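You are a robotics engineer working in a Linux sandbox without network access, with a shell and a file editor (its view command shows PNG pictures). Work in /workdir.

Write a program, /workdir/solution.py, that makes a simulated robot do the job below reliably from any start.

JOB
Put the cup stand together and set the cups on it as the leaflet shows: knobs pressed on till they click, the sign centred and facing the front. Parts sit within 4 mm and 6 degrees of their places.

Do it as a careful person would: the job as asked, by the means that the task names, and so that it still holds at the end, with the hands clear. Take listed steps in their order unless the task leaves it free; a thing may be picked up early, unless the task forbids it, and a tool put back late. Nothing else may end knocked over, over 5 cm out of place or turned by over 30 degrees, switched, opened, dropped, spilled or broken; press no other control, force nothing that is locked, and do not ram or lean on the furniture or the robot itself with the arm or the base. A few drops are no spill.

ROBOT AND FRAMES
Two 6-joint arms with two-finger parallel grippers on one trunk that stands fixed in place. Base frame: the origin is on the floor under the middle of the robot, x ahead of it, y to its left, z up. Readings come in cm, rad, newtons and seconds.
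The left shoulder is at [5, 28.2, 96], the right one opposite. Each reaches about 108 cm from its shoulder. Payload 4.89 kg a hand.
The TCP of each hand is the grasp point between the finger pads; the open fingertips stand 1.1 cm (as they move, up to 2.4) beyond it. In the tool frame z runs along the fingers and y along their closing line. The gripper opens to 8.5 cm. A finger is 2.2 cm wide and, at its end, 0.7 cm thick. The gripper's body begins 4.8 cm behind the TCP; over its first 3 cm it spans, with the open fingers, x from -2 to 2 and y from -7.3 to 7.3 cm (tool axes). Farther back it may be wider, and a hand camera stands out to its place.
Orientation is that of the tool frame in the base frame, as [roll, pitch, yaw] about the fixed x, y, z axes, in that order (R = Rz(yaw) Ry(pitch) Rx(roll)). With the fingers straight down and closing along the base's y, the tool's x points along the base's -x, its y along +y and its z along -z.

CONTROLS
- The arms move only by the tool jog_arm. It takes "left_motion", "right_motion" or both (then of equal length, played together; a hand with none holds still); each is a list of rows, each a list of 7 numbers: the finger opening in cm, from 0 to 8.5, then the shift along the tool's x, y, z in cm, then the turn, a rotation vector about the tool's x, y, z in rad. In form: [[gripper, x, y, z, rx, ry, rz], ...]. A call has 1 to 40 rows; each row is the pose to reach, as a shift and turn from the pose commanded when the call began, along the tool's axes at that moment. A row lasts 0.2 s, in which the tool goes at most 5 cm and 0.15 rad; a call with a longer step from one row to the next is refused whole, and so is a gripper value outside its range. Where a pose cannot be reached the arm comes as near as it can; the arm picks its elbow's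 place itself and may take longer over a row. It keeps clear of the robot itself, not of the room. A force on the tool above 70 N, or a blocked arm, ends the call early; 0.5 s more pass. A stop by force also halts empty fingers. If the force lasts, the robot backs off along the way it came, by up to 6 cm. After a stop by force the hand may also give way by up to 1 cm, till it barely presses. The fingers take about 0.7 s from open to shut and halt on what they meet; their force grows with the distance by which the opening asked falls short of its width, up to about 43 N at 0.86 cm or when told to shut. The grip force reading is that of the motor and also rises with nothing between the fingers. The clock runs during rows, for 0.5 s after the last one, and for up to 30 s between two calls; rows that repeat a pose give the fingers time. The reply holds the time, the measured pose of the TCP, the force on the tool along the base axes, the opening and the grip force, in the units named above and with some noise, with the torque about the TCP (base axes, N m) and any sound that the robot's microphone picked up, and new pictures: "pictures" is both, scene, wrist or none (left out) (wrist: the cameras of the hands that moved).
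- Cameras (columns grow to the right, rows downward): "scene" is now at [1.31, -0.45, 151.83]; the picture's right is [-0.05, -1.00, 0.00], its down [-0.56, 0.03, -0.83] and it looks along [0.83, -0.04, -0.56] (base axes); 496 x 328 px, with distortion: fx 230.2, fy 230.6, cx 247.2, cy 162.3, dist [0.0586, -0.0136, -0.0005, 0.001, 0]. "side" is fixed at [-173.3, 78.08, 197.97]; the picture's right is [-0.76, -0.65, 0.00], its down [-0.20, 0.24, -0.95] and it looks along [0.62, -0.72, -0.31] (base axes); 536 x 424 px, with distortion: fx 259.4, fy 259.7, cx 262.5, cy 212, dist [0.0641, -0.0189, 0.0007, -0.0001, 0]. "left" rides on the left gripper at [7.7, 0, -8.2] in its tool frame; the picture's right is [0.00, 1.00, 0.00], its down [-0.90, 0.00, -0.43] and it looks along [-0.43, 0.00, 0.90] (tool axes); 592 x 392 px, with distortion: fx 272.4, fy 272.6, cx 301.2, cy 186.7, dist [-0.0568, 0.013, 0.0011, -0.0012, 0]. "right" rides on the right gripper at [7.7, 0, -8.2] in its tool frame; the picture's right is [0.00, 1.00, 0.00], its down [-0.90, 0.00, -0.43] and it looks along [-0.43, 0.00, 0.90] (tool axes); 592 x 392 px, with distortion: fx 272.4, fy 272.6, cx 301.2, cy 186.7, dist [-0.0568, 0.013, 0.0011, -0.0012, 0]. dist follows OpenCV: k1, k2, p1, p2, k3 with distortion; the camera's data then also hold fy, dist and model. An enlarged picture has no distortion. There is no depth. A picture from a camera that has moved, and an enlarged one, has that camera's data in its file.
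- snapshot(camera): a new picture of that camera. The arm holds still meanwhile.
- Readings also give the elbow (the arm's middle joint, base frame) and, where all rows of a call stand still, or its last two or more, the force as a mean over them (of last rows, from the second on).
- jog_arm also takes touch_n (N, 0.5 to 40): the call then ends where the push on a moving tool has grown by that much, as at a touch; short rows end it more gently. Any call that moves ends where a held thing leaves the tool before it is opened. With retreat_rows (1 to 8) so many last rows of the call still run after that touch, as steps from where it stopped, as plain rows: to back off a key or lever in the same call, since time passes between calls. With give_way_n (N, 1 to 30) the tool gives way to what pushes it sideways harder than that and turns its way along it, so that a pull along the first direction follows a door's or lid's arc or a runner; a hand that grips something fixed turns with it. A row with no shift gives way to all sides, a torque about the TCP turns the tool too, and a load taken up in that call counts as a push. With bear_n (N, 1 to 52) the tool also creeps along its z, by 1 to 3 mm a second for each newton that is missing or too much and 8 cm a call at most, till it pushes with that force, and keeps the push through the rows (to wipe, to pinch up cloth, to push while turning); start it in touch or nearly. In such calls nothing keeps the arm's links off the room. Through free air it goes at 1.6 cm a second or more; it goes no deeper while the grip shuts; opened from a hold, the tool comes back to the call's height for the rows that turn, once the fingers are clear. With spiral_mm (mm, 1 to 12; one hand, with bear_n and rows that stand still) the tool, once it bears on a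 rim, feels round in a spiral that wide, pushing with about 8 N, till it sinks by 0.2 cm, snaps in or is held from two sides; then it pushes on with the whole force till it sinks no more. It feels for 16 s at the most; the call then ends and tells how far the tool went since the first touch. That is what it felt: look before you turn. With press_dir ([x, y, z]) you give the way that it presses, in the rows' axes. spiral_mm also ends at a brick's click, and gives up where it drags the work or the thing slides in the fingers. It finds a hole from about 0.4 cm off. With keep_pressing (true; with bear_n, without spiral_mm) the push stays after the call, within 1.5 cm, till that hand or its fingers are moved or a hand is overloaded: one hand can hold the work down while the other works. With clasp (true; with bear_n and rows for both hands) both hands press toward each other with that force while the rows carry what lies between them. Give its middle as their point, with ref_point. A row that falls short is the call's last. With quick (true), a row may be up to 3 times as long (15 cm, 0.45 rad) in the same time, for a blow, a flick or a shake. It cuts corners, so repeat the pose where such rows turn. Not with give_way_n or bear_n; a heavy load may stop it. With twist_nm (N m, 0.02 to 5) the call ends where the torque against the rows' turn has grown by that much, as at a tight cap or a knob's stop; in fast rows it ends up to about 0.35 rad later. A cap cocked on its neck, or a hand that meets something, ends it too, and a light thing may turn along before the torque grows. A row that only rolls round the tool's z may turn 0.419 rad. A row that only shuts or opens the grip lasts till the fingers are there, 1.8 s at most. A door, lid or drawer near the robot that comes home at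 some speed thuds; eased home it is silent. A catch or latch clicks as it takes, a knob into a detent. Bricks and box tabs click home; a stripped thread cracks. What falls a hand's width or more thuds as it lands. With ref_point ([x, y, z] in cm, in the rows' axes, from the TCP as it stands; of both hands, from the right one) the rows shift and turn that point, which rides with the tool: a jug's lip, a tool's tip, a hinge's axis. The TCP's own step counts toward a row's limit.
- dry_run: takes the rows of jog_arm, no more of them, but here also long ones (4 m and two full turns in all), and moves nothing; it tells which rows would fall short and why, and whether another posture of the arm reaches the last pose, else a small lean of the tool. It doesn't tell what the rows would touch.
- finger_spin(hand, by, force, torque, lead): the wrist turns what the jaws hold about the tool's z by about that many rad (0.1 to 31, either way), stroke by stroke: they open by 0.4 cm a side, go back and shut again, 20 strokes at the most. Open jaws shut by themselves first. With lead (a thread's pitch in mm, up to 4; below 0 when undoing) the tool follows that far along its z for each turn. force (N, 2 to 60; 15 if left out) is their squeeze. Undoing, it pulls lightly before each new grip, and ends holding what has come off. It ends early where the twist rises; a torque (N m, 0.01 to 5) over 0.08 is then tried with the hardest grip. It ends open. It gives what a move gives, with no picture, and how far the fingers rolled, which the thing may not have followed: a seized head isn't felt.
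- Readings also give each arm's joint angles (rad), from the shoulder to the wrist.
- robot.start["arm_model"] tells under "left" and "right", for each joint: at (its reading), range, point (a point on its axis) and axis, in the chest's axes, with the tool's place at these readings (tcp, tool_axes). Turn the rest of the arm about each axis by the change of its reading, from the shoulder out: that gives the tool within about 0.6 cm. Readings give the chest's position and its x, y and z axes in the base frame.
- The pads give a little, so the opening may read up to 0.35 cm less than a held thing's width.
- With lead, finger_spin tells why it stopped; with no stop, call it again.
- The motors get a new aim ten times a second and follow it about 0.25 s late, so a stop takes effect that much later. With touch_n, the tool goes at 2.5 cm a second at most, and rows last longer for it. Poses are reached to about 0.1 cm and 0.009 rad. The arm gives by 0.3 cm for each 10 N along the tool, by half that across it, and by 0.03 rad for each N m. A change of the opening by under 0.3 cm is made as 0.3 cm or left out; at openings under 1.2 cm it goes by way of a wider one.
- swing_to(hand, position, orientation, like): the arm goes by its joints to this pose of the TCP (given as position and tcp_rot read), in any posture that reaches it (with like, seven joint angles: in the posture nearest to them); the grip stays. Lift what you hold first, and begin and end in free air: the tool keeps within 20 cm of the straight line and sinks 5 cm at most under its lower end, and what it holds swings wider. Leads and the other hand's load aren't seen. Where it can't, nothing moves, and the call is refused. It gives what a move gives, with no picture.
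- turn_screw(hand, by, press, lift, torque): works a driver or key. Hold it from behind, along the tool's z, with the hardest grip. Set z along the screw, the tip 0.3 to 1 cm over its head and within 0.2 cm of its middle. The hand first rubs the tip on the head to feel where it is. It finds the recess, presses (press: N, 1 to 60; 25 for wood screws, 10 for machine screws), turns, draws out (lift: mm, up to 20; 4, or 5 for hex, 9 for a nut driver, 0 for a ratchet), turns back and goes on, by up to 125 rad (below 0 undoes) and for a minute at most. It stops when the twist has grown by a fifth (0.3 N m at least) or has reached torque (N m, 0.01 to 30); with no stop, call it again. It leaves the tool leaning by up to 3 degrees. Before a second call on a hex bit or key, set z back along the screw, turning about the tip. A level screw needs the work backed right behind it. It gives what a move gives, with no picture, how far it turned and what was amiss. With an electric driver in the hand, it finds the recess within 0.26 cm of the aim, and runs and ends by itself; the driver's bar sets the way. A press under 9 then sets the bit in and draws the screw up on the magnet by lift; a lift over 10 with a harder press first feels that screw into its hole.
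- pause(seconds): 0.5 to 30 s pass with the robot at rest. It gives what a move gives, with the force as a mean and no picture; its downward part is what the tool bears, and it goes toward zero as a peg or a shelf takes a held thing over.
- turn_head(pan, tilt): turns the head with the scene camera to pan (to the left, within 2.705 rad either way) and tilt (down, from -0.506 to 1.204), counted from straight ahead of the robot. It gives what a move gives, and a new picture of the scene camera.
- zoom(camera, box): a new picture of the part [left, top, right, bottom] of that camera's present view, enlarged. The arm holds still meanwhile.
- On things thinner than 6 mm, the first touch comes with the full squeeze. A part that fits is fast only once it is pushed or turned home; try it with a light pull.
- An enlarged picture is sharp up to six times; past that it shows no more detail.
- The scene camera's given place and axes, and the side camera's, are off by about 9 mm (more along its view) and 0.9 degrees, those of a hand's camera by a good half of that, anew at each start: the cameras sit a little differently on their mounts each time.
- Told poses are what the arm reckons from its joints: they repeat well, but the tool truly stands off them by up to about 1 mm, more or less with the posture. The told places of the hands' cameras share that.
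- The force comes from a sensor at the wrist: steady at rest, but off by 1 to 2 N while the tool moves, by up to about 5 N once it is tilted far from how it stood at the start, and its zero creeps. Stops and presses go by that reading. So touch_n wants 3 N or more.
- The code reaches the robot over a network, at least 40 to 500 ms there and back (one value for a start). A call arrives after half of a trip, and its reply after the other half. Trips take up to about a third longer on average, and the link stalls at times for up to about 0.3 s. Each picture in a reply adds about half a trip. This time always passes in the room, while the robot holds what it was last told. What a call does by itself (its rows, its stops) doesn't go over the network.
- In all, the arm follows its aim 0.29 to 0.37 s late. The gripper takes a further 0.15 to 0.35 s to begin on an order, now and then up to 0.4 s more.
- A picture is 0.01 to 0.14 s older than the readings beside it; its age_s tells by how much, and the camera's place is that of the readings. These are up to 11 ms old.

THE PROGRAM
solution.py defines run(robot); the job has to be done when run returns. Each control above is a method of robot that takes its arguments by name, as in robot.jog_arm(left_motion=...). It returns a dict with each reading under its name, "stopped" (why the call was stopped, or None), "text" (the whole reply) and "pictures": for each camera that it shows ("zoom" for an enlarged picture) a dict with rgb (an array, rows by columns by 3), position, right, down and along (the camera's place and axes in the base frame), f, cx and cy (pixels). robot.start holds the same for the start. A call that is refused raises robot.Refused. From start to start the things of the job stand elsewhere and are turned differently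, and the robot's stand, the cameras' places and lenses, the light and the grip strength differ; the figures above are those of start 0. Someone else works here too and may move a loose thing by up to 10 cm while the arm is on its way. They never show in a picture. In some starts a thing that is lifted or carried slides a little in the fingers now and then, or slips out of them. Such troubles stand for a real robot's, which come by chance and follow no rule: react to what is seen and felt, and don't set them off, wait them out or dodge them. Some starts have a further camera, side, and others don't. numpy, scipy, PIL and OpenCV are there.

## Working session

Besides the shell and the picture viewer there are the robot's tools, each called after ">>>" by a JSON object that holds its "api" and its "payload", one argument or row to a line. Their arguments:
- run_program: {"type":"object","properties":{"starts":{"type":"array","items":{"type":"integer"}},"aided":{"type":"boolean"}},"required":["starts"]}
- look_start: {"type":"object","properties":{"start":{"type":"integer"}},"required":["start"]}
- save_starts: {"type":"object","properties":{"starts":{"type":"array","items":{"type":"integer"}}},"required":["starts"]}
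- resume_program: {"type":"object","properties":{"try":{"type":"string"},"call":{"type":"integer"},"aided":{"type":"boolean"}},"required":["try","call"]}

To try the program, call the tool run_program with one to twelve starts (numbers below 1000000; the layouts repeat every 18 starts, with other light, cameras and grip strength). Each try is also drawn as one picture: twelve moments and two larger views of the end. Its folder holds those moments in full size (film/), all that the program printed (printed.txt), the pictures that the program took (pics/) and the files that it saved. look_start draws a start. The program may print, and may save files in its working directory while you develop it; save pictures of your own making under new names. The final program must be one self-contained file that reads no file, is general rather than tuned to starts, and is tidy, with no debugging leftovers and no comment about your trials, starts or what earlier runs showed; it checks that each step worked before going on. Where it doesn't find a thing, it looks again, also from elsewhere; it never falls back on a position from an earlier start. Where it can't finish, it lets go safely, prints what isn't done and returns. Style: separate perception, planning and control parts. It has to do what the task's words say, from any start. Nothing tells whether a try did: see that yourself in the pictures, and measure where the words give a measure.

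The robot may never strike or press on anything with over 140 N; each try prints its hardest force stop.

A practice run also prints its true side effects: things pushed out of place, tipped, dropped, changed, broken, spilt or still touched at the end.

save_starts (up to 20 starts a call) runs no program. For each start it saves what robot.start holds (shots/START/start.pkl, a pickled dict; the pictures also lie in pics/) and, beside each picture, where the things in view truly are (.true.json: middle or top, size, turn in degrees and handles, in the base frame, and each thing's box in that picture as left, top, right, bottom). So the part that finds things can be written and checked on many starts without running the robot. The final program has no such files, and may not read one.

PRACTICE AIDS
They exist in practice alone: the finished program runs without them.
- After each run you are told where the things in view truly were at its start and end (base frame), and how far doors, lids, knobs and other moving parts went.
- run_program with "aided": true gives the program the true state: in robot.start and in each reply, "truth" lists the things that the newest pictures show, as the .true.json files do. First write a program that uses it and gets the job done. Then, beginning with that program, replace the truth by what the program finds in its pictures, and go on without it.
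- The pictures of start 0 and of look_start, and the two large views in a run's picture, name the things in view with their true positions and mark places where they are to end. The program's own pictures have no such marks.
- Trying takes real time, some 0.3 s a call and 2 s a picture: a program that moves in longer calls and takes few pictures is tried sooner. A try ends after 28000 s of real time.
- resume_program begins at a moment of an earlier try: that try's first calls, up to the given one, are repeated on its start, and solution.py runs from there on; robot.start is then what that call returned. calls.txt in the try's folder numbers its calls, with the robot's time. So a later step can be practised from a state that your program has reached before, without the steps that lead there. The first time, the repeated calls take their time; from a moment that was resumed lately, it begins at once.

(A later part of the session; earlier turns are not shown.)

```bash
cd /workdir && wc -l dev/src/*.py && cat dev/src/b_parts.py && cat dev/src/f1_grips.py
```

```text
   331 dev/src/a_geometry.py
   190 dev/src/b_parts.py
    61 dev/src/c_picture.py
   127 dev/src/d1_fit.py
   196 dev/src/d2_search.py
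    89 dev/src/d2z_swarm.py
   395 dev/src/d3_scene.py
   134 dev/src/e_arm.py
   403 dev/src/f1_grips.py
    35 dev/src/f2_views.py
   116 dev/src/g_control.py
   468 dev/src/h_job.py
  2545 total


# ---- The kit.  In every part's frame, y points to the back of the stand. ----

STEPS = ((-6.0, 3.0), (0.0, 6.5), (6.0, 10.0))
PEG_RADIUS, PEG_HEIGHT = 0.4, 2.2
SLOT_DEPTH = 2.25


def make_base():
    size = ((-13.5, 13.5), (-11.75, 11.75), (0, 2))
    edges = [box_edges(*size, bevel=0.01)]
    for x in (-10, 10):
        edges.append(hollow_edges((x - 0.82, x + 0.82), (-10.52, 7.52), 2))
        edges.append(hollow_edges((x - 0.82, x + 0.82), (8.88, 10.52), 2, step=0.5))
    return Shape("base", Solid.of(size), np.vstack(edges))


def make_side():
    outline = [(-9, 0), (9, 0)] + [(y + end, top) for y, top in STEPS[::-1] for end in (3, -3)]
    treads = [edge((-0.7, y + end, top), (0.7, y + end, top), UP, UP, (0, end, 0), step=0.3)
              for y, top in STEPS for end in (-2.98, 2.98)]
    edges = np.vstack([prism_edges(outline, 0, -0.8, 0.8, bevel=0.02), *treads])
    body = Solid.of(*[((-0.8, 0.8), (y - 3, 9), (0, top)) for y, top in STEPS])
    pegs = Solid.of(*[((-0.4, 0.4), (y - 0.4, y + 0.4), (top, top + PEG_HEIGHT)) for y, top in STEPS])
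    profile = [(PEG_RADIUS, 0), (PEG_RADIUS, PEG_HEIGHT - 0.3), (0.22, PEG_HEIGHT)]
    lathes = [((0, y, top), profile, -1, 1.0, 14) for y, top in STEPS]
    return Shape("side", body + pegs, edges, lathes, body.grown(-0.06) + pegs.grown(-0.14))


def make_shelf():
    size = ((-13, 13), (-2.8, 2.8), (0, 1.2))
    edges = [box_edges(*size, tone=-1, bevel=0.02)]
    for sign in (-1, 1):
        edges.append(ring_edges((10 * sign, 0, 1.2), 0.43, tone=1, count=10))
        edges.append(ring_edges((4 * sign, 0, 1.2), 1.625, weight=0.6))
    return Shape("shelf", Solid.of(size), np.vstack(edges), symmetry=2)


def make_knob():
    profile = [(0.89, 0), (0.89, 1.6), (0.86, 1.75), (0.77, 1.88), (0.65, 1.97), (0.5, 2.0)]
    return Shape("knob", Solid.round(0.9, 0, 2), lathes=[((0, 0, 0), profile, 1)],
                 screen=Solid.round(0.7, 0.05, 1.8), symmetry=24)


def make_post():
    outline = [(-0.8, 0), (0.8, 0), (0.8, 19), (0.28, 19), (0.28, 19 - SLOT_DEPTH),
               (-0.28, 19 - SLOT_DEPTH), (-0.28, 19), (-0.8, 19)]
    across = (-0.8, 0.8)
    solid = Solid.of((across, across, (0, 19 - SLOT_DEPTH)), (across, (-0.8, -0.28), (0, 19)),
                     (across, (0.28, 0.8), (0, 19)))
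    return Shape("post", solid, stress_ends(prism_edges(outline, 0, *across, bevel=0.03, step=0.7), 2), symmetry=2)


def make_sign():
    section, front = ((-0.25, 0.25), (0, 5.5)), (0, -1, 0)
    border = [edge((x + 0.05 * side, -0.25, 0.5), (x + 0.05 * side, -0.25, 5), front, front, (side, 0, 0), 1, step=0.5)
              for x in (-12.06, 12.06) for side in (-1, 1)]
    edges = np.vstack([stress_ends(box_edges((-12.45, 12.45), *section, bevel=0.01), 0), *border])
    return Shape("sign", Solid.of(((-12.5, 12.5), *section)), edges)


def make_cup():
    profile = [(1.48, 0), (1.48, 0.35), (2.2, 1.3), (2.5, 3.0), (2.48, 3.1), (2.38, 3.2)]
    near_lip = ring_edges((0, 0, 3.17), 2.21, wall=1, cap=0, count=30)
    return Shape("cup", Solid.round(2.5, 0, 3.2), near_lip, [((0, 0, 0), profile, 0, 1.0, 48)],
                 Solid.round(1.75, 1.0, 2.6), symmetry=24)


def make_block(name, size):
    return Shape(name, Solid.of(size), box_edges(*size))


BASE, SIDE, SHELF, KNOB, POST, SIGN, CUP = (
    make_base(), make_side(), make_shelf(), make_knob(), make_post(), make_sign(), make_cup())
RACK = make_block("rack", ((-5.2, 5.2), (-16, 10), (0, 2.5)))
HOLDER = make_block("sign holder", ((-13.5, 13.5), (-1.8, 1.8), (0, 1.8)))
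LEAFLET_FOOT = make_block("leaflet", ((-21.5, 21.5), (-2, 2), (0, 0.4)))
LEAFLET = Shape("leaflet", Solid.of(((-21, 21), (0, 4), (0, 30))).moved(pose((0, -2, 0), turn((-0.4, 0, 0)))))

# What comes packed in the rack and in the holder, and where.
PACKED = {
    RACK: [(SIDE, shift(x, 0, 1.5)) for x in (-2.8, 2.8)] + [(POST, shift(x, -13, 0.5)) for x in (-2.8, 2.8)],
    HOLDER: [(SIGN, shift(0, 0, 0.6))],
}


def resting(shape, roll=0.0, pitch=0.0, spin=0.0):
    """The pose in which the part, turned so, lies on a level surface with its middle over the origin."""
    place = pose(rotation=turn((roll, pitch, 0)) @ turn((0, 0, spin)))
    corners = apply(place, shape.corners)
    return shift(*-(corners.min(0) + corners.max(0))[:2] / 2, -corners[:, 2].min()) @ place


# The ways in which a part may come to lie besides upright.
FALLEN = {
    SIDE: [resting(SIDE, pitch=QUARTER), resting(SIDE, pitch=-QUARTER)],
    SHELF: [resting(SHELF, pitch=math.pi)],
    KNOB: [resting(KNOB, pitch=QUARTER), resting(KNOB, pitch=math.pi)],
    POST: [resting(POST, pitch=QUARTER), resting(POST, pitch=QUARTER, spin=QUARTER)],
    SIGN: [resting(SIGN, roll=-QUARTER), resting(SIGN, roll=QUARTER)],
    CUP: [shift(z=-0.45) @ resting(CUP, pitch=1.4), resting(CUP, pitch=math.pi)],
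}


@dataclass(eq=False)
class Seat:
    """Where the leaflet puts a part, in the frame of the base, and how deep it goes in.

    A part that leans by more than the seat allows has caught on its rim.
    """
    shape: Shape
    pose: np.ndarray
    depth: float
    colour: str = ""
    lean: float = 0.06
    part: Thing = None

    @property
    def name(self):
        return f"{self.colour} {self.shape.name}".strip()


def leaflet_steps():
    """The steps of the leaflet, each a list of seats."""
    shelves = [shift(0, y - 1.5, 1.2 + top) for y, top in STEPS]
    steps = [
        [Seat(SIDE, shift(x, -1.5, 1.2), 0.8, lean=0.023) for x in (-10, 10)],
        [Seat(SHELF, shelf, PEG_HEIGHT) for shelf in shelves],
        [Seat(KNOB, shelf @ shift(x, 0, 1.2), 1.0) for shelf in shelves[::-1] for x in (-10, 10)],
        [Seat(POST, shift(x, 9.7, 0.4), 1.6) for x in (-10, 10)],
        [Seat(SIGN, shift(0, 9.7, 19.4 - SLOT_DEPTH), SLOT_DEPTH)],
    ]
    for colour, shelf in zip(("red", "white", "green"), shelves[::-1]):
        steps.append([Seat(CUP, shelf @ shift(x, 0, 0.8), 0.4, colour) for x in (-4, 4)])
    return steps


# ---- The robot ----

SHOULDERS = {"left": np.array([6.0, 42.0, 96.0]), "right": np.array([6.0, -42.0, 96.0])}
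UPPER_ARM, FOREARM, WRIST_OFFSET, WRIST_LINK, HAND_LENGTH = 42.5, 39.2, 13.4, 10.0, 24.2
ROLL_LIMIT, SIDEWAYS_LIMIT = 2.95, 0.87
WIDE = 8.5
FINGERS_DOWN = np.diag([-1.0, 1.0, -1.0])
CAMERA = pose((7.68, 0, -8.13), np.array([[0, -0.9032, -0.4293], [1, 0, 0], [0, -0.4293, 0.9032]]))


def fingertip(opening):
    """How far the fingers reach beyond the TCP."""
    return math.sqrt(5.7 ** 2 - (opening / 2 - 0.63) ** 2) - 3.3


def fingers(opening):
    half, tip = opening / 2, fingertip(opening)
    knuckle = max(half + 3.3, 5.2)
    spans = [((-2, 2), (-3.8, 3.8), (-8, -4.8))]
    for sign in (-1, 1):
        spans += [((-1.1, 1.1), (sign * half, sign * (half + 0.75)), (tip - 0.7, tip)),
                  ((-1.1, 1.1), (sign * half, sign * (half + 1.3)), (tip - 4, tip - 0.7)),
                  ((-1.4, 1.4), (sign * half, sign * (1.1 * half + 2.9)), (tip - 5.8, tip - 3.9)),
                  ((-2, 2), (sign * min(half, 3), sign * knuckle), (tip - 8, tip - 5.8)),
                  ((-2, 2), (sign * min(half, 3), sign * 7), (-8.5, tip - 8))]
    return Solid.of(*spans)


def pad_edges(opening):
    """The edges of the finger pads that the hand's own camera sees."""
    half, tip = opening / 2, fingertip(opening)
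    x, y, z = np.eye(3)
    rows = np.vstack([
        edge((1.08, half + 0.17, tip - 3.5), (1.08, half + 0.17, tip - 0.4), x, x, -y, -1, step=0.4),
        edge((1.08, half + 0.72, tip - 3.5), (1.08, half + 0.72, tip - 0.4), x, x, y, step=0.4),
        edge((1.08, half + 0.15, tip - 0.28), (1.08, half + 0.75, tip - 0.28), x, x, z, step=0.15),
        edge((1.08, half + 0.15, tip - 3.71), (1.08, half + 0.75, tip - 3.71), x, x, -z, -1, step=0.15),
        edge((-1.05, half, tip - 3.4), (-1.05, half, tip - 0.7), x, x, -x, 1, step=0.4)])
    return np.vstack([rows, moved_edges(rows, np.diag([1, -1, 1, 1]))])


HAND_BODY = Solid.of(((-3.8, 3.8), (-3.8, 3.8), (-24, -8)), ((-5.6, -3.3), (-2, 2), (-12.5, -8.2)),
                     ((6.5, 10.1), (-1.9, 1.9), (-11.4, -7.6)), ((3.7, 7), (-0.6, 0.6), (-13, -10)))


def gripper(opening):
    return fingers(opening) + HAND_BODY


def hand_pose(position, yaw=0.0, tilt=0.0):
    """Fingers down, then swung by the tilt away from the camera's side, then turned by the yaw."""
    return pose(position, turn((0, 0, yaw)) @ FINGERS_DOWN @ turn((0, -tilt, 0)))


# ---- Grips ----

TILTS = np.arange(-5, 6) * 0.15
FALLEN_TILTS = (0, 0.3, -0.3, 0.6, 0.8, 0.95, -0.6)
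TIP_CLEARANCE = 0.25
PACKED_DEPTH = {SIDE: 1.0, POST: 2.0, SIGN: 1.2}
HOVER = 1.3
PECK = 0.14


@dataclass
class Grip:
    """The tool's pose in a part's frame, the width between the pads there and its leeway, and how awkward it is."""
    pose: np.ndarray
    width: float
    opening: float
    cost: float
    leeway: float = 0.2


def pinches(shape):
    """Where an upright part is taken: the point, the tool's yaw, the width, how far the pads go past, a cost."""
    across, along = (math.pi / 2, -math.pi / 2), (0, math.pi)
    if shape is SIDE:
        points = [((0, 4, 8.5), 0), ((0, 4, 9.1), 0.2), ((0, -1.5, 5.2), 1.5)]
        return [(point, yaw, 1.6, 1.8, cost + 3 * (yaw < 0)) for point, cost in points for yaw in across]
    if shape is SHELF:
        return [((x, 0, 0), yaw, 5.6, 0.9, 0.3 * abs(x + 2 * math.cos(yaw)) + 0.05 * x * x)
                for x in (0, -2, 2, -4.5, 4.5, -8, 8, -11, 11) for yaw in along]
    if shape is POST:
        return [((0, 0, z), yaw, 1.6, 1.8, 0.3 * (z - 16) + (yaw in along)) for z in (16.5, 17.5) for yaw in across + along]
    if shape is SIGN:
        return [((x, 0, 3.6), yaw, 0.5, 1.8, 0.25 * abs(x)) for x in range(-6, 7, 2) for yaw in along]
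    if shape is KNOB:
        return [((0, 0, 0), 0, 1.8, 0.9, 0)]
    return [((0, 0, 2.9), 0, 5.0, 1.3, 0)]


def fallen_pinches(shape):
    """Where a part that has fallen over is taken: the point in its own frame, the width there and the tool's yaw."""
    return {
        SIDE: [((0, 6, 9.0), 6.0, 0), ((0, 6, 8.2), 6.0, 0)],
        SHELF: [((x, 0, 1.2), 5.6, 0) for x in (0, -4.5, 4.5, -8, 8, -11, 11)],
        KNOB: [((0, 0, 1.75), 1.8, 0), ((0, 0, 0.25), 1.8, 0), ((0, 0, 1.0), 2.0, QUARTER)],
        POST: [((0, 0, z), 1.6, 0) for z in (10, 7, 13, 4, 15.5, 1.5, 17.5)],
        SIGN: [((x, 0, 2.75), 5.5, 0) for x in (0, -3, 3, -6, 6, -9, 9)],
        CUP: [((0, 0, 2.9), 5.0, 0), ((0, 0, 1.7), 4.6, 0)],
    }[shape]


def lying(shape):
    """The ways of lying in which the part has grips of its own."""
    return [rest for rest in FALLEN[shape] if shape is SHELF or rest[2, 2] > -0.9]


@functools.cache
def grips(shape):
    """All ways to hold the part, the best first."""
    options = [(np.eye(4), *pinch, tilt) for pinch in pinches(shape) for tilt in TILTS]
    for rest, (point, width, yaw), back, tilt in itertools.product(lying(shape), fallen_pinches(shape), (0, math.pi), FALLEN_TILTS):
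        options.append((rest, apply(rest, point), yaw + back, width, 1.1, 6 + 0.2 * norm(apply(rest, point)[:2]), tilt))
    found = []
    for rest, (x, y, z), yaw, width, past, cost, tilt in options:
        clearance = min(TIP_CLEARANCE, 0.3 * apply(rest, shape.corners)[:, 2].max())
        z = max(z, clearance + past * math.cos(tilt) + 1.1 * abs(math.sin(tilt)))
        place = inverse(rest) @ hand_pose((x, y, z), yaw, tilt) @ shift(z=past - fingertip(width))
        if gripper(width + 0.8).moved(place).gap(shape.solid) > 0.25:
            found.append(Grip(place, width, width + 1.7, cost + 4 * abs(tilt - 0.02) + 6 * tilt ** 2))
    return sorted(found, key=lambda grip: grip.cost)


def rough_grips(knob):
    """Grips from all sides, and off its middle too, that serve only to get a knob out of a tight corner."""
    foot = np.append(knob.middle()[:2], knob.corners()[:, 2].min())
    for aside, yaw, tilt in itertools.product((0, -0.7, 0.7), np.arange(36) * math.pi / 18, np.arange(-7, 8) * 0.15):
        height = TIP_CLEARANCE + 1.1 * (math.cos(tilt) + abs(math.sin(tilt)))
        place = upright(*foot, yaw) @ hand_pose((aside, 0, height), 0, tilt) @ shift(z=1.1 - fingertip(1.8))
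        askew = abs(math.sin(2 * (yaw - math.atan2(knob.pose[1, 2], knob.pose[0, 2])))) * knob.is_fallen()
        yield Grip(inverse(knob.pose) @ place, 1.8, 3.0 + 0.3 * askew, 3 * abs(aside) + 4 * tilt ** 2 + 2 * askew, 1.0)


def rim_grips():
    """Grips for sliding the base: one finger in a groove, the other outside."""
    return [Grip(hand_pose((x, y, 1.5 + fingertip(2.7)), yaw), 2.7, 3.5, 0.1 * abs(y))
            for x in (-12.16, 12.16) for y in (-8, -4, 0) for yaw in (math.pi / 2, -math.pi / 2)]


def spins(shape):
    """The turns about the upright axis that leave the part looking the same."""
    return np.array([upright(0, 0, 0, 2 * math.pi * k / shape.symmetry) for k in range(shape.symmetry)])


def strain(arm, poses, rise):
    """How hard it is for the arm to take these poses and to rise from them; infinite where it cannot."""
    slack = np.minimum(arm.slack(poses), arm.slack(shift(z=rise) @ poses))
    tilt = np.arccos(np.clip(-poses[..., 2, 2], -1, 1))
    cost = 0.6 * np.maximum(5 - slack, 0) + 0.4 * np.abs(arm.roll(poses)) + 20 * np.maximum(tilt - 0.8, 0)
    return np.where((slack < SLACK) | (tilt > 1.3), np.inf, cost)


def tightness(arm, place, body, obstacles, rise):
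    """How tight it is for the hand at this pose and on its way up; infinite where it would touch."""
    if arm.clearance(place, body, obstacles) < 0.12:
        return math.inf
    gap = min(arm.clearance(shift(z=z) @ place, body, obstacles) for z in (1.0, rise))
    return math.inf if gap < 0.3 else 5 * max(1.1 - gap, 0)


def blindness(place, grip, obstacles, rise):
    """The cost of the hand's camera not seeing the foot of a part that it holds so high over that place."""
    foot, eye = place[:3, 3] + rise * UP, (place @ grip.pose @ CAMERA)[:3, 3] + rise * UP
    return 3.0 * obstacles.hides(eye, (foot + unit((eye - foot) * (1, 1, 0)))[None])[0]


def best_spin(arm, place, shape, grip, obstacles, rise, budget=math.inf):
    """The easiest of the part's like poses at this place for the grip, and its cost."""
    poses = place @ spins(shape)
    strains = strain(arm, poses @ grip.pose, rise)
    body = gripper(grip.opening) + fingers(grip.width)
    best = None, math.inf
    for k in np.argsort(strains):
        if strains[k] >= min(budget, best[1]):
            break
        cost = strains[k] + tightness(arm, poses[k] @ grip.pose, body, obstacles, rise)
        cost += blindness(poses[k], grip, obstacles, rise)
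        best = (poses[k], cost) if cost < best[1] else best
    return best
< truncated lines 334-338 >
... 1] * (1, 1, 0))
    steps = sorted((x * x + 2 * y * y, x, y) for x in range(-3, 4) for y in range(-2, 3))
    return [tuple(PECK * (x * np.cross(closing, UP) + y * closing)[:2]) for rank, x, y in steps if rank < 12]


# ---- Transfers ----


@dataclass(eq=False)
class Transfer:
    """A way to take a part and to set it down or to pass it onward, with the part's poses at both ends."""
    hand: object
    thing: Thing
    grip: Grip
    start: np.ndarray
    goal: np.ndarray
    cost: float
    onward: "Transfer" = None


def socket_depth(thing):
    """How deep the part may stand in whatever it is taken from."""
    return PACKED_DEPTH.get(thing.shape, 1.4)


def lift_out(thing):
    return socket_depth(thing) + 1.6


def taking_cost(scene, hands, thing, place):
    """How hard it would be to take the thing from that place."""
    obstacles, best = scene.obstacles(thing), math.inf
    for grip, hand in itertools.product(grips(thing.shape), hands):
        cost = best_spin(hand.arm, place, thing.shape, grip, obstacles, lift_out(thing), best - grip.cost)[1]
        best = min(best, grip.cost + cost)
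    return best


def plan_transfer(scene, hands, things, goal, depth):
    """The easiest way to bring one of the things to the goal, where it goes in so deep; or None."""
    best = None
    for thing in things:
        obstacles = scene.obstacles(thing)
        for grip, hand in itertools.product(grips(thing.shape), hands):
            budget = (best.cost if best else math.inf) - grip.cost
            end, setting = best_spin(hand.arm, goal, thing.shape, grip, obstacles, depth + HOVER, budget)
            if setting < budget:
                start, taking = best_spin(hand.arm, thing.pose, thing.shape, grip, obstacles, lift_out(thing),
                                          budget - setting)
                if taking + setting < budget:
                    best = Transfer(hand, thing, grip, start, end, grip.cost + taking + setting)
    return best


def meeting_place(scene, giving, onward):
    """A pose in the air at which both hands can hold the part, each coming aslant from its own side; or None."""
    a, b = giving.grip.pose, onward.grip.pose
    across, down = unit(a[:3, 2] - b[:3, 2]), unit(a[:3, 2] + b[:3, 2])
    frame = pose((a[:3, 3] + b[:3, 3]) / 2, np.array([np.cross(across, down), across, down]).T)
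    facing = hand_pose((0, 0, 0), math.pi * (giving.hand.arm.outward > 0)) @ inverse(frame)
    places = np.array([pose((x, y, scene.height + z), turn((0, -lean, 0))) @ facing for x, y, z, lean
                       in itertools.product((72, 78), range(-20, 21, 10), range(14, 42, 4), (0, 0.3, 0.6))])
    costs = 0.2 * places[:, 2, 3] + sum(strain(way.hand.arm, places @ way.grip.pose, 3.0) for way in (giving, onward))
    obstacles = scene.obstacles(giving.thing)
    for k in np.argsort(costs)[:np.isfinite(costs).sum()]:
        giver, taker = (way.hand.arm.solid(places[k] @ way.grip.pose, gripper(way.grip.opening)) for way in (giving, onward))
        if giver.gap(taker) > 2 and (giver + taker + giving.thing.shape.solid.moved(places[k])).gap(obstacles) > 4:
            return places[k]


def plan_handover(scene, hands, thing, seat):
    """A transfer in which one hand passes the thing to the other, which can bring it to the seat; or None."""
    def ways(hand, place, rise):
        found = [(grip, *best_spin(hand.arm, place, thing.shape, grip, obstacles, rise)) for grip in grips(thing.shape)]
        return [Transfer(hand, thing, grip, place, place, grip.cost + cost) for grip, place, cost in found if cost < math.inf]

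    obstacles, pairs = scene.obstacles(thing), []
    for giver, taker in itertools.permutations(hands):
        pairs += itertools.product(ways(giver, thing.pose, lift_out(thing)), ways(taker, scene.place_of(seat), seat.depth + HOVER))
    for giving, onward in sorted(pairs, key=lambda pair: pair[0].cost + pair[1].cost):
        a, b = giving.grip, onward.grip
        if -0.25 < a.pose[:3, 2] @ b.pose[:3, 2] < 0.6 and gripper(a.opening).moved(a.pose).gap(gripper(b.opening).moved(b.pose)) > 2:
            place = meeting_place(scene, giving, onward)
            if place is not None:
                return Transfer(giving.hand, thing, a, giving.start, place, giving.cost + onward.cost, onward)


def plan_seat(scene, hands, seat, things):
    """The transfer that fills the seat and leaves the best parts for the other seats of its kind; or None."""
    def plan(then, thing, seat):
        transfer = plan_transfer(then, hands, [thing], scene.place_of(seat), seat.depth)
        return transfer or (plan_handover(then, hands, thing, seat) if thing.is_fallen() else None)

    if seat.shape.symmetry > 2:
        return plan_transfer(scene, hands, [thing for thing in things if not thing.is_fallen()], scene.place_of(seat), seat.depth)
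    seats = [other for other in scene.empty_seats() if other.shape is seat.shape][:len(things)]
    scenes = [scene] + [scene.foreseen(scene.base.pose, other) for other in seats[1:]]
    options = [[plan(then, thing, other) for thing in things] for other, then in zip(seats, scenes)]
    orders = [order for order in itertools.permutations(range(len(things))) if options[0][order[0]]]
    if orders:
        order = min(orders, key=lambda order: sum(row[k].cost if row[k] else 30 for row, k in zip(options, order)))
        return options[0][order[0]]


def free_spots(scene, thing, near, keep_out=Solid.of(), margin=2.8):
    """Spots on the table with room for the thing and, if possible, for a margin; the handiest near a point first."""
    area = scene.open_area(thing) & scene.bare & ~covered(keep_out)
    crowd = ~scene.bare | covered(keep_out + Solid.union(other.solid() for other in scene.others(thing)))
    room = cv2.distanceTransform((~crowd | (scene.inset(GRID) < 1)).astype(np.uint8), cv2.DIST_L2, 3) * CELL
    radius = min(np.linalg.norm(thing.shape.corners[:, :2], axis=1).max(), 4.5)
    cost = (0.3 * np.linalg.norm(GRID - near, axis=2) + 5 * np.maximum(radius + margin - room, 0)
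            + np.maximum(GRID[..., 0] - 82, 0) + 2 * np.maximum(radius + margin + 2.2 - scene.inset(GRID), 0))
    cost[~area | (room < radius + 1.5) | (scene.inset(GRID) < radius + 2.0)] = np.inf
    while np.isfinite(cost.min()):
        spot = GRID[np.unravel_index(cost.argmin(), cost.shape)]
        yield np.append(spot, scene.height)
        cost[np.linalg.norm(GRID - spot, axis=2) < 3] = np.inf


def resting_poses(scene, thing, spot):
    """The poses in which the thing has room at the spot: upright where it stands so by itself, else lying."""
    rests = [resting(thing.shape)] * (thing.shape not in (POST, SIGN))
    if not rests or thing.is_fallen():
        rests += lying(thing.shape)
    others = Solid.union(other.solid() for other in scene.others(thing) if other.corners()[:, 2].max() > spot[2] + 0.3)
    for rest in rests:
        for yaw in yaws_of(Thing(thing.shape, rest), math.pi / 6):
            there = Thing(thing.shape, upright(*spot, yaw) @ rest, thing.colour)
            if (there.solid().gap(others) > 1.0 and scene.inset(there.corners()).min() > 1.0
                    and scene.bare[covered(there.solid())].all()):
                yield there


def plan_parking(scene, hands, thing, keep_out, later):
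    """A transfer that sets the thing down outside of the solid, where it is handy in the later scene; or None."""
    best, best_cost = None, math.inf
    for rank, spot in enumerate(itertools.islice(free_spots(scene, thing, thing.pose[:2, 3], keep_out), 40)):
        for there in resting_poses(scene, thing, spot):
            cost = 0.3 * rank + 10 * lean_of(there.pose)
            cost += taking_cost(later, hands, thing, there.pose) if cost < best_cost else math.inf
            transfer = cost < best_cost and plan_transfer(scene, hands, [thing], there.pose, 0)
            if transfer and cost + transfer.cost < best_cost:
                best, best_cost = transfer, cost + transfer.cost
    return best


def plan_stopover(scene, hands, thing, seat):
    """A transfer of the thing to a spot from which it can go to the seat, or at least be stood up; or None."""
    if taking_cost(scene, hands, thing, thing.pose) == math.inf:
        return None
    near = (thing.pose[:2, 3] + scene.place_of(seat)[:2, 3]) / 2 - (12, 0)
    spots = itertools.islice(free_spots(scene, thing, near, margin=2.8 + 2 * thing.is_fallen()), 30)
    best, best_cost = None, math.inf
    for rank, spot in enumerate(itertools.chain([apply(scene.base.pose, (0, 0, 2))] * (thing.shape is SIDE), spots)):
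        if best and rank > 5:
            break
        for there in resting_poses(scene, thing, spot):
            transfer = plan_transfer(scene, hands, [thing], there.pose, 0)
            if transfer and rank + transfer.cost < best_cost:
                there.pose = transfer.goal
                then = scene.with_only(*scene.others(thing), there)
                if thing.shape.symmetry > 2 and there.is_fallen():
                    onward, detour = plan_transfer(then, hands, [there], upright(*spot), 0), 15
                else:
                    onward, detour = plan_seat(then, hands, seat, [there]), 0
                if onward and rank + transfer.cost + onward.cost + detour < best_cost:
                    best, best_cost = transfer, rank + transfer.cost + onward.cost + detour
    return best


def plan_snatch(scene, hands, thing):
    """A transfer that merely takes the thing from where it is, to be laid down elsewhere; or None."""
    obstacles, best = scene.obstacles(thing), None
    for grip, hand in itertools.product(rough_grips(thing) if thing.shape is KNOB else grips(thing.shape), hands):
        place = thing.pose @ grip.pose
        cost = grip.cost + strain(hand.arm, place, lift_out(thing))
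        if cost < (best.cost if best else math.inf):
            cost += tightness(hand.arm, place, gripper(grip.opening), obstacles, lift_out(thing))
            if cost < (best.cost if best else math.inf):
                best = Transfer(hand, thing, grip, thing.pose, thing.pose, cost)
    return best


def plan_laying(scene, hand):
    """A pose from which the hand can lower its load, as it is, onto a roomy spot; the present one if there is none."""
    thing, obstacles = hand.load, scene.obstacles(hand.load)
    foot = np.append(thing.middle()[:2], thing.corners()[:, 2].min())
    for spot in itertools.islice(free_spots(scene, thing, foot[:2], margin=6.0), 30):
        place = shift(*spot + 3 * UP - foot) @ hand.pose
        if np.isfinite(strain(hand.arm, place, -3.0)) and hand.arm.clearance(place, hand.body(), obstacles) > 2:
            return place
    return hand.pose


# ---- Where to build ----


def building_strain(scene, hands, places):
    """For each place of the base, how hard the parts that cannot be held aslant are to put on."""
    total = np.zeros(len(places))
    for shape in (SIDE, SHELF, POST, SIGN):
        seats = [seat for seat in scene.seats if seat.shape is shape and not seat.part]
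        costs = np.full((len(seats), len(seats), len(places)), 60.0)
        for row, thing in zip(costs, scene.loose(seats[0]) if seats else []):
            obstacles = scene.obstacles(*scene.loose(seats[0]))
            for grip, hand in itertools.product(grips(shape), hands):
                taking = best_spin(hand.arm, thing.pose, shape, grip, obstacles, lift_out(thing))[1]
                for k, seat in enumerate(seats if taking < math.inf else []):
                    poses = places[:, None] @ (seat.pose @ spins(shape) @ grip.pose)
                    row[k] = np.minimum(row[k], grip.cost + taking + strain(hand.arm, poses, seat.depth + HOVER).min(1))
        total += np.min([costs[range(len(seats)), order].sum(0) for order in itertools.permutations(range(len(seats)))], 0)
    return total


def swept(base, goal):
    """The room that the base passes through as it slides straight to the goal."""
    return Solid.union(BASE.solid.moved(place) for place in slide(base.pose, goal, 3.0))


def slide(start, goal, step):
    """Upright poses from one to the other, both included."""
    spin = wrap(yaw_of(goal) - yaw_of(start))
    count = max(1, math.ceil((apart(start, goal) + 20 * abs(spin)) / step))
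    return [upright(*start[:3, 3] + share * (goal[:3, 3] - start[:3, 3]), yaw_of(start) + share * spin)
            for share in np.linspace(0, 1, count + 1)]


def in_the_way(scene, goal):
    """The knobs that the base would push on its way or crowd at the goal."""
    path, end = swept(scene.base, goal), BASE.solid.moved(goal)
    return [thing for thing in scene.others(*scene.stand())
            if thing.shape is KNOB and (thing.solid().gap(path) < 0.8 or thing.solid().gap(end) < 1.2)]


def plan_site(scene, hands):
    """The place for the base at which the stand is easiest to build, counting the trouble of sliding it there."""
    here = scene.base.pose
    offsets = np.array(list(itertools.product(np.arange(-22, 1, 1.0), np.arange(-12, 13, 1.5), (-0.24, -0.12, 0, 0.12, 0.24))))
    places = np.array([upright(here[0, 3] + x, here[1, 3] + y, here[2, 3], yaw_of(here) + yaw) for x, y, yaw in offsets])
    ways = np.hypot(offsets[:, 0], offsets[:, 1]) + 15 * np.abs(offsets[:, 2])
    costs = building_strain(scene, hands, places) + 0.15 * ways + 2 * (ways > 0)
    fixed = Solid.union(thing.solid() for thing in scene.others(*scene.stand())
                        if thing.shape is not KNOB or taking_cost(scene, hands, thing, thing.pose) == math.inf)
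    racks, shelves = (Solid.union(thing.solid() for thing in scene.things if thing.shape is shape) for shape in (RACK, SHELF))
    if scene.leaflet:
        fixed += LEAFLET_FOOT.solid.moved(scene.leaflet.pose)
    least = min(1.0, scene.base.solid().gap(fixed) - 0.1)
    best, best_cost = here, math.inf
    for k in np.argsort(costs):
        if costs[k] >= best_cost:
            break
        if scene.inset(apply(places[k], BASE.corners)).min() > 1.5 and swept(scene.base, places[k]).gap(fixed) >= least:
            body = BASE.solid.moved(places[k])
            cost = (costs[k] + 2 * len(in_the_way(scene, places[k])) + 4 * max(3.0 - body.gap(racks), 0)
                    + 8 * max(3.0 - body.gap(shelves), 0) + 3 * max(2.5 - body.gap(fixed), 0))
            if cost < best_cost:
                best, best_cost = places[k], cost
    return best


def plan_slide(scene, hands, goal):
    """The easiest way to slide the base to the goal; or None."""
    obstacles, best = scene.obstacles(scene.base), None
    places = np.array(slide(scene.base.pose, goal, 3.0))
    for grip, hand in itertools.product(rim_grips(), hands):
        cost = grip.cost + strain(hand.arm, places @ grip.pose, 4.0).max()
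        cost += max(tightness(hand.arm, place @ grip.pose, gripper(grip.opening), obstacles, 4.0) for place in places)
        if cost < (best.cost if best else math.inf):
            best = Transfer(hand, scene.base, grip, scene.base.pose, goal, cost)
    return best
```

```bash
cd /workdir && sed -n 1,420p dev/src/h_job.py
```

```text
# =============================================================================
# THE JOB
# =============================================================================

TRIES = 8
LOOK_HEIGHT = 4.5
LOW = 17.0


class Job:
    def __init__(self, robot):
        self.hands = [Hand(robot, side) for side in ("left", "right")]
        self.scene, self.missed = Scene(0.0), None

    def do(self):
        """Fills the first empty seat, again and again.  After a setback it frees the hands and looks anew."""
        tries, trouble = collections.Counter(), None
        while True:
            seat = next(iter(self.scene.empty_seats()), None)
            tries[seat] += 1
            if tries[seat] > TRIES:
                raise trouble or Setback("the work does not get on")
            try:
                if not self.scene.things:
                    self.survey()
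                elif trouble or not seat:
                    self.free_hands()
                    self.look_again()
                seat, trouble = next(iter(self.scene.empty_seats()), None), None
                if not seat:
                    return
                self.fill(seat)
            except Setback as setback:
                trouble = setback

    def finish(self):
        """Leaves both hands empty and clear, as far as that can be done."""
        self.free_hands()
        for hand in self.hands:
            with contextlib.suppress(Setback):
                self.rest(hand)

    # ---- Getting about ----

    def other(self, hand):
        return self.hands[hand is self.hands[0]]

    def nearest(self, thing):
        return min(self.hands, key=lambda hand: norm(hand.arm.shoulder - thing.middle()))

    def go(self, hand, goal):
        """Takes a free way to the goal, and feels its way on the last stretch down among the things."""
        body, other = hand.body(), self.other(hand)
        obstacles = self.scene.obstacles(hand.load) + other.arm.solid(other.pose, other.body())
        route = hand.arm.route(hand.pose, goal, body, obstacles, 2 if hand.load else 4)
        if route is None:
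            raise Setback("there is no free way")
        route, descent = [hand.pose] + route, []
        while (len(route) > 1 and route[-1][2, 3] < route[-2][2, 3] - 0.3
               and body.moved(route[-1]).corners()[:, 2].min() < self.scene.height + LOW):
            descent.insert(0, route.pop())
        if route[1:] and not hand.follow(route[1:]) or descent and not hand.follow(descent, touch_n=2.5 * TOUCH):
            raise Setback(hand.stopped)
        if norm(hand.pose[:3, 3] - goal[:3, 3]) > 1:
            raise Setback("the arm fell short")

    def rest(self, hand):
        if apart(hand.pose, rest_pose(hand.arm)) > 1:
            self.go(hand, rest_pose(hand.arm))

    def travel(self, hand, goal):
        self.rest(self.other(hand))
        self.go(hand, goal)

    def free_hands(self):
        for hand, step in itertools.product(self.hands, (self.put_back, self.lay_down)):
            with contextlib.suppress(Setback):
                step(hand)

    # ---- Looking ----

    def look_at(self, hand, point, yaw, distance, tilt, points=None):
        floor = max(thing.corners()[:, 2].max() for thing in self.scene.things) + 2
        self.travel(hand, view_pose(hand.arm, point, yaw, distance, tilt, floor))
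        return hand.picture(points)

    def survey(self):
        """Finds the table and all that is on it, and calibrates the hands' cameras on the base."""
        pictures, albums = [], []
        for hand in self.hands:
            hand.mount = np.eye(4)
            hand.rise(SAFE_HEIGHT - 2 - hand.pose[2, 3], 4.0)
            for place in survey_poses(hand.arm):
                hand.move(place, 4.0)
                pictures.append(hand.picture())
            hand.move(rest_pose(hand.arm), 4.0)
        scene = self.scene = Scene(table_height(pictures))
        for hand in self.hands:
            albums.append([picture for picture in pictures if picture.hand is hand])
            hand.table_tint = table_tint(albums[-1], scene.height)
        survey = Survey(pictures, scene.height)
        scene.table = survey.table_outline()
        for scene.base in base_sightings(survey, scene):
            if calibrate(scene.base, [album + self.look_round_base(album[0].hand) for album in albums]):
                break
        else:
            raise Setback("the base was not found")
        scene.height, scene.centre, scene.things = scene.base.pose[2, 3], scene.base.pose[:2, 3].copy(), [scene.base]
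        survey = Survey(pictures, scene.height)
        scene.table = survey.table_outline()
        scene.leaflet = find_leaflet(survey, scene)
        find_kit(survey, scene)
        scene.bare = survey.bare_table() | covered(Solid.union(thing.solid().grown(2.5) for thing in scene.things))
        self.search(pictures)

    def look_round_base(self, hand):
        base, pictures = self.scene.base, []
        for view in BASE_VIEWS:
            hand.move(view_pose(hand.arm, base.pose[:3, 3], *view, self.scene.height + 24), 4.0)
            pictures.append(hand.picture(base.corners()))
        hand.move(rest_pose(hand.arm), 4.0)
        return pictures

    def look_again(self):
        pictures = []
        for hand in self.hands:
            for place in survey_poses(hand.arm):
                self.travel(hand, place)
                pictures.append(hand.picture())
        refresh(self.scene, pictures)
        self.search(pictures)

    def search(self, pictures):
        """Looks, from more and more places, for the parts that are missing, and takes a look at the sign's face and ends."""
        scene = self.scene
        for hand in (None, *self.hands):
            if hand and any(missing(scene, seat) for seat in scene.seats):
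                views = search_views(hand.arm, np.append(scene.centre, scene.height))
                pictures = pictures + [self.look_at(hand, *view) for view in views]
            for seat in scene.seats:
                if missing(scene, seat) and seat is next(s for s in scene.seats if s.name == seat.name):
                    self.find_strays(Survey(pictures, scene.height), seat)
        for sign in scene.others(*scene.stand()):
            if sign.shape is SIGN:
                picture = self.look_at(self.nearest(sign), sign.middle(), 0, 34, 0.5, sign.solid().grown(1.5).corners())
                face_print(sign, picture)
                track(scene, [sign], [picture], ON_TABLE, 0.5, guesses=nudges(sign))

    def find_strays(self, survey, seat):
        """Takes a close look at each place where the pictures may show a missing part for the seat."""
        scene = self.scene
        for shape in PACKED:
            find_packed(survey, scene, shape)
        for thing in stray_sightings(survey, scene, seat)[:missing(scene, seat) + 2] if missing(scene, seat) else []:
            around = thing.solid().grown(3.0).corners()
            pictures = [self.look_at(self.nearest(thing), thing.middle(), *view, around) for view in CHECK_VIEWS]
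            if identify(scene, thing, pictures):
                scene.things.append(thing)
            if not missing(scene, seat):
                break

    # ---- Handling a part ----

    def take(self, transfer):
        hand, thing, grip = transfer.hand, transfer.thing, transfer.grip
        hand.grip = grip.opening
        self.travel(hand, hand.arm.drawn_in(shift(z=LOOK_HEIGHT) @ transfer.start @ grip.pose))
        if not find_again(self.scene, thing, hand.picture(thing.corners())):
            if thing.shape not in PACKED_DEPTH or thing is self.missed:
                self.scene.forget(thing)
            self.missed = thing
            raise Setback(f"the {thing.name} is not where it was")
        thing.pose = transfer.start = like_pose(thing.shape, thing.pose, transfer.start)
        self.grasp(transfer, shift(z=3.0) @ thing.pose @ grip.pose)

    def grasp(self, transfer, approach):
        hand, thing, grip = transfer.hand, transfer.thing, transfer.grip
        hand.transfer = transfer
        hand.move(approach, 1.0)
        if not hand.move(thing.pose @ grip.pose, 0.5, touch_n=TOUCH):
            raise Setback(f"the fingers met something beside the {thing.name}")
        hand.set_fingers(0)
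        if not hand.holds():
            raise Setback(f"the fingers missed the {thing.name}")
        hand.load, hand.hold = thing, inverse(grip.pose)

    def lift(self, hand):
        if not hand.rise(lift_out(hand.load), 0.5) or not hand.holds():
            raise Setback(f"the {hand.load.name} did not come up")

    def check_hold(self, hand, pictures):
        """Measures how the part lies in the fingers.  False if the pictures do not tell."""
        if not hand.holds():
            raise Setback(f"the {hand.load.name} has left the fingers")
        found = track_load(self.scene, hand.load, pictures, hand.pads())
        hand.hold = inverse(hand.pose) @ hand.load.pose
        return found

    def let_go(self, hand, way=UP):
        opening, hand.load, hand.transfer = hand.transfer.grip.opening, None, None
        hand.set_fingers(opening)
        hand.move(hand.arm.drawn_in(shift(*LOOK_HEIGHT * way) @ hand.pose, 0.5), 1.0)

    def hand_over(self, transfer):
        """Passes the load to the other hand."""
        giver, thing, taker, grip = transfer.hand, transfer.thing, transfer.onward.hand, transfer.onward.grip
        self.travel(giver, transfer.goal @ transfer.grip.pose)
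        taker.grip = grip.opening
        self.go(taker, thing.pose @ grip.pose @ shift(z=-7.0))
        self.check_hold(giver, [hand.picture(thing.corners()) for hand in self.hands])
        try:
            self.grasp(transfer.onward, thing.pose @ grip.pose @ shift(z=-5.0))
        finally:
            leaver = giver if taker.load else taker
            self.let_go(leaver, -leaver.pose[:3, 2])

    def lower(self, hand, home, depth):
        """Lowers the load, with care at the rim of a hollow so deep, until it rests.  Tells how far above home."""
        def proud():
            return hand.pose[2, 3] - home[2, 3]

        free = hand.sink(proud() - depth - 0.3) and hand.creep(proud() - max(depth - 0.5, 0)) and hand.sink(proud() + HOVER)
        if free or not hand.holds():
            raise Setback(f"the {hand.load.name} found nothing to rest on")
        return proud()

    def feel_in(self, hand, home, depth):
        """Feels about for the hollow until the load rests at home, or well below where it rested on the rim."""
        spots, heights = pecks(home), {}
        while spots:
            spot = spots.pop(0)
            hand.settle(shift(*spot, hand.pose[2, 3] - home[2, 3]) @ home)
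            heights[spot] = self.lower(hand, home, depth)
            rim = max(heights.values())
            inside = [tried for tried, height in heights.items()
                      if height < np.clip(rim - depth / 2, 0.1 + depth / 4, 0.8 * depth) or abs(rim - depth - height) < 0.12]
            if spot in inside:
                return True
            hand.rise(0.3 + depth * (abs(heights[spot] - depth) > 0.2), 0.4)
            spots = inside + spots
        return False

    def push_in(self, hand, home, depth):
        """Lowers the load until it rests, feels round in a spiral if that is on a rim, and presses it down.

        The sign may end higher than home, as it may have slid in the fingers unseen.
        """
        def proud():
            return hand.pose[2, 3] - home[2, 3]

        if hand.sink(proud() + HOVER) or not hand.holds():
            raise Setback(f"the {hand.load.name} found nothing to rest on")
        if proud() > depth - 0.25:
            hand.press(10, spiral_mm=3)
        if proud() > 0.3:
            hand.press(12, 1.0)
        return proud() < (0.85 if hand.load.shape is SIGN else 0.45) * depth

    def set_in(self, hand, home, depth):
        return (self.feel_in if hand.load.shape in (SIDE, POST, CUP) else self.push_in)(hand, home, depth)

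    def put_down(self, hand, place, depth=0.0):
        """Sets the load down at the place, which may lie so deep in a hollow."""
        thing = hand.load
        self.travel(hand, shift(z=depth + HOVER) @ place @ inverse(hand.hold))
        self.check_hold(hand, [hand.picture(thing.corners())])
        home = place @ inverse(hand.hold)
        hand.settle(shift(z=depth + HOVER) @ home)
        if thing.shape in PACKED_DEPTH and depth:
            down = self.set_in(hand, home, depth)
        else:
            down = not hand.sink(depth + HOVER + 0.5) and hand.pose[2, 3] < home[2, 3] + 1.0
        if not down:
            raise Setback(f"the {thing.name} cannot be set down")
        self.let_go(hand)
        thing.pose = place

    def put_back(self, hand):
        """Opens a hand that has lost its part; a part that it still holds well goes back to where it came from."""
        if hand.load:
            hand.set_fingers(0)
            if hand.holds():
                hand.rise(3.0)
                self.put_down(hand, hand.transfer.start, socket_depth(hand.load))
            if not hand.load or hand.opening > 0.3:
                return
            self.scene.forget(hand.load)
        if hand.transfer:
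            self.let_go(hand)

    def lay_down(self, hand):
        """Lowers what the hand holds, on a free spot if it can, and eases the fingers open.  How it lies is yet to be seen."""
        if hand.load:
            with contextlib.suppress(Setback):
                self.travel(hand, plan_laying(self.scene, hand))
            self.scene.forget(hand.load)
            drop = hand.load.corners()[:, 2].min() - self.scene.height + 1.0
            hand.move(shift(z=-drop) @ hand.pose, 0.3, touch_n=TOUCH)
            hand.set_fingers(max(hand.opening, hand.transfer.grip.width) + 0.3)
            self.let_go(hand)

    def set_aside(self, transfer):
        hand, thing = transfer.hand, transfer.thing
        self.take(transfer)
        self.lift(hand)
        self.put_down(hand, transfer.goal)
        if not find_again(self.scene, thing, hand.picture(thing.corners())):
            self.scene.forget(thing)
            raise Setback(f"the {thing.name} is not where it was put")

    def snatch(self, things):
        """Gets one of these parts out of its awkward place, if it can.  Either way they are to be looked for anew."""
        transfer = next(filter(None, (plan_snatch(self.scene, self.hands, thing) for thing in things)), None)
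        if transfer:
            self.take(transfer)
            self.lift(transfer.hand)
            self.lay_down(transfer.hand)
        for thing in things:
            self.scene.forget(thing)
        raise Setback(f"a {things[0].name} lies where it cannot be taken well")

    # ---- The base ----

    def place_base(self):
        scene = self.scene
        site = plan_site(scene, self.hands)
        later = scene.foreseen(site, scene.steps[2][-1])
        for knob in sorted(scene.loose(scene.steps[2][-1]), key=lambda thing: thing.pose[0, 3]):
            if knob in in_the_way(scene, site) or taking_cost(later, self.hands, knob, knob.pose) > 6:
                transfer = plan_parking(scene, self.hands, knob, swept(scene.base, site), later)
                if transfer:
                    self.set_aside(transfer)
                elif knob in in_the_way(scene, site):
                    self.snatch([knob])
        if misfit(scene.base, site) < (0.5, 0.03):
            return
        transfer = plan_slide(scene, self.hands, site)
        if not transfer:
            raise Setback("the base cannot be slid")
        hand = transfer.hand
        self.take(transfer)
        hand.follow([place @ inverse(hand.hold) for place in slide(scene.base.pose, site, 0.6)[1:]])
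        self.let_go(hand)
        scene.base.pose = site
        pictures = [self.look_at(hand, site[:3, 3], *view) for view in BASE_VIEWS[:2]]
        if not relocate(scene, [scene.base], Survey(pictures, scene.height)):
            raise Setback("the base is not where it was slid")

    # ---- Filling a seat ----

    def fill(self, seat):
        """Fills the seat, or takes one step toward that.  What lies loose on the stand is dealt with first."""
        scene = self.scene
        if missing(scene, seat):
            raise Setback(f"a {seat.name} was not found")
        riders = scene.riders()
        if not riders and scene.stand() == [scene.base]:
            self.place_base()
        things = [thing for thing in scene.loose(seat) if thing in riders or not riders]
        transfer = things and plan_seat(scene, self.hands, seat, things)
        if transfer:
            return self.bring(transfer, seat)
        detours = [plan_stopover(scene, self.hands, thing, seat) for thing in things]
        detours += [plan_parking(scene, self.hands, thing, Solid.of(), scene) for thing in riders if not things]
        if any(detours):
            return self.set_aside(min(filter(None, detours), key=lambda transfer: transfer.cost))
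        self.snatch(things or riders)

    def bring(self, transfer, seat):
        self.take(transfer)
        self.lift(transfer.hand)
        if transfer.onward:
            self.hand_over(transfer)
            transfer = transfer.onward
        hand, thing = transfer.hand, transfer.thing
        above = shift(z=seat.depth + HOVER) @ transfer.goal
        self.travel(hand, above @ inverse(hand.hold))
        for _ in range(3):
            if not self.line_up(hand, seat):
                self.look_from_higher(hand, seat)
            if self.insert(hand, seat):
                break
        else:
            raise Setback(f"the {seat.name} does not go in")
        self.let_go(hand)
        thing.pose = like_pose(seat.shape, self.scene.place_of(seat), thing.pose)
        if seat.shape is KNOB and not hand.sounds:
            self.scene.forget(thing)
            raise Setback("a knob did not click")
        if seat.shape is not KNOB and not self.sits_well(hand, seat, thing):
            raise Setback(f"the {seat.name} is not seen to sit well")
        seat.part = thing

    def aim(self, hand, seat, height=0.0):
        """The tool's pose at which the held part would be so high over its seat."""
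        place = self.scene.place_of(seat) @ shift(z=height)
        return like_pose(seat.shape, place, hand.load.pose) @ inverse(hand.hold)

    def measure(self, hand, seat, spread=SETTLED, slack=0.4):
        """Sees in one picture how the part lies in the fingers and where the stand is.  False if it does not tell."""
        scene, place = self.scene, self.scene.place_of(seat)
        around = np.vstack([hand.load.corners(), Solid.of(((-4, 4), (-4, 4), (-2, 0))).moved(place).corners()])
        pictures = [hand.picture(around)]
        return self.check_hold(hand, pictures) and track(scene, scene.stand(), pictures, spread, slack, place)

    def line_up(self, hand, seat):
        """Brings the held part to just above its seat.  False if the pictures are of no help in that."""
        for _ in range(3):
            if not self.measure(hand, seat):
                return False
            goal = self.aim(hand, seat, seat.depth + HOVER)
            off, angle = misfit(hand.load, goal @ hand.hold)
            hand.settle(goal)
            if off < 0.3 and angle < 0.04:
                break
        return True

    def look_from_higher(self, hand, seat):
```

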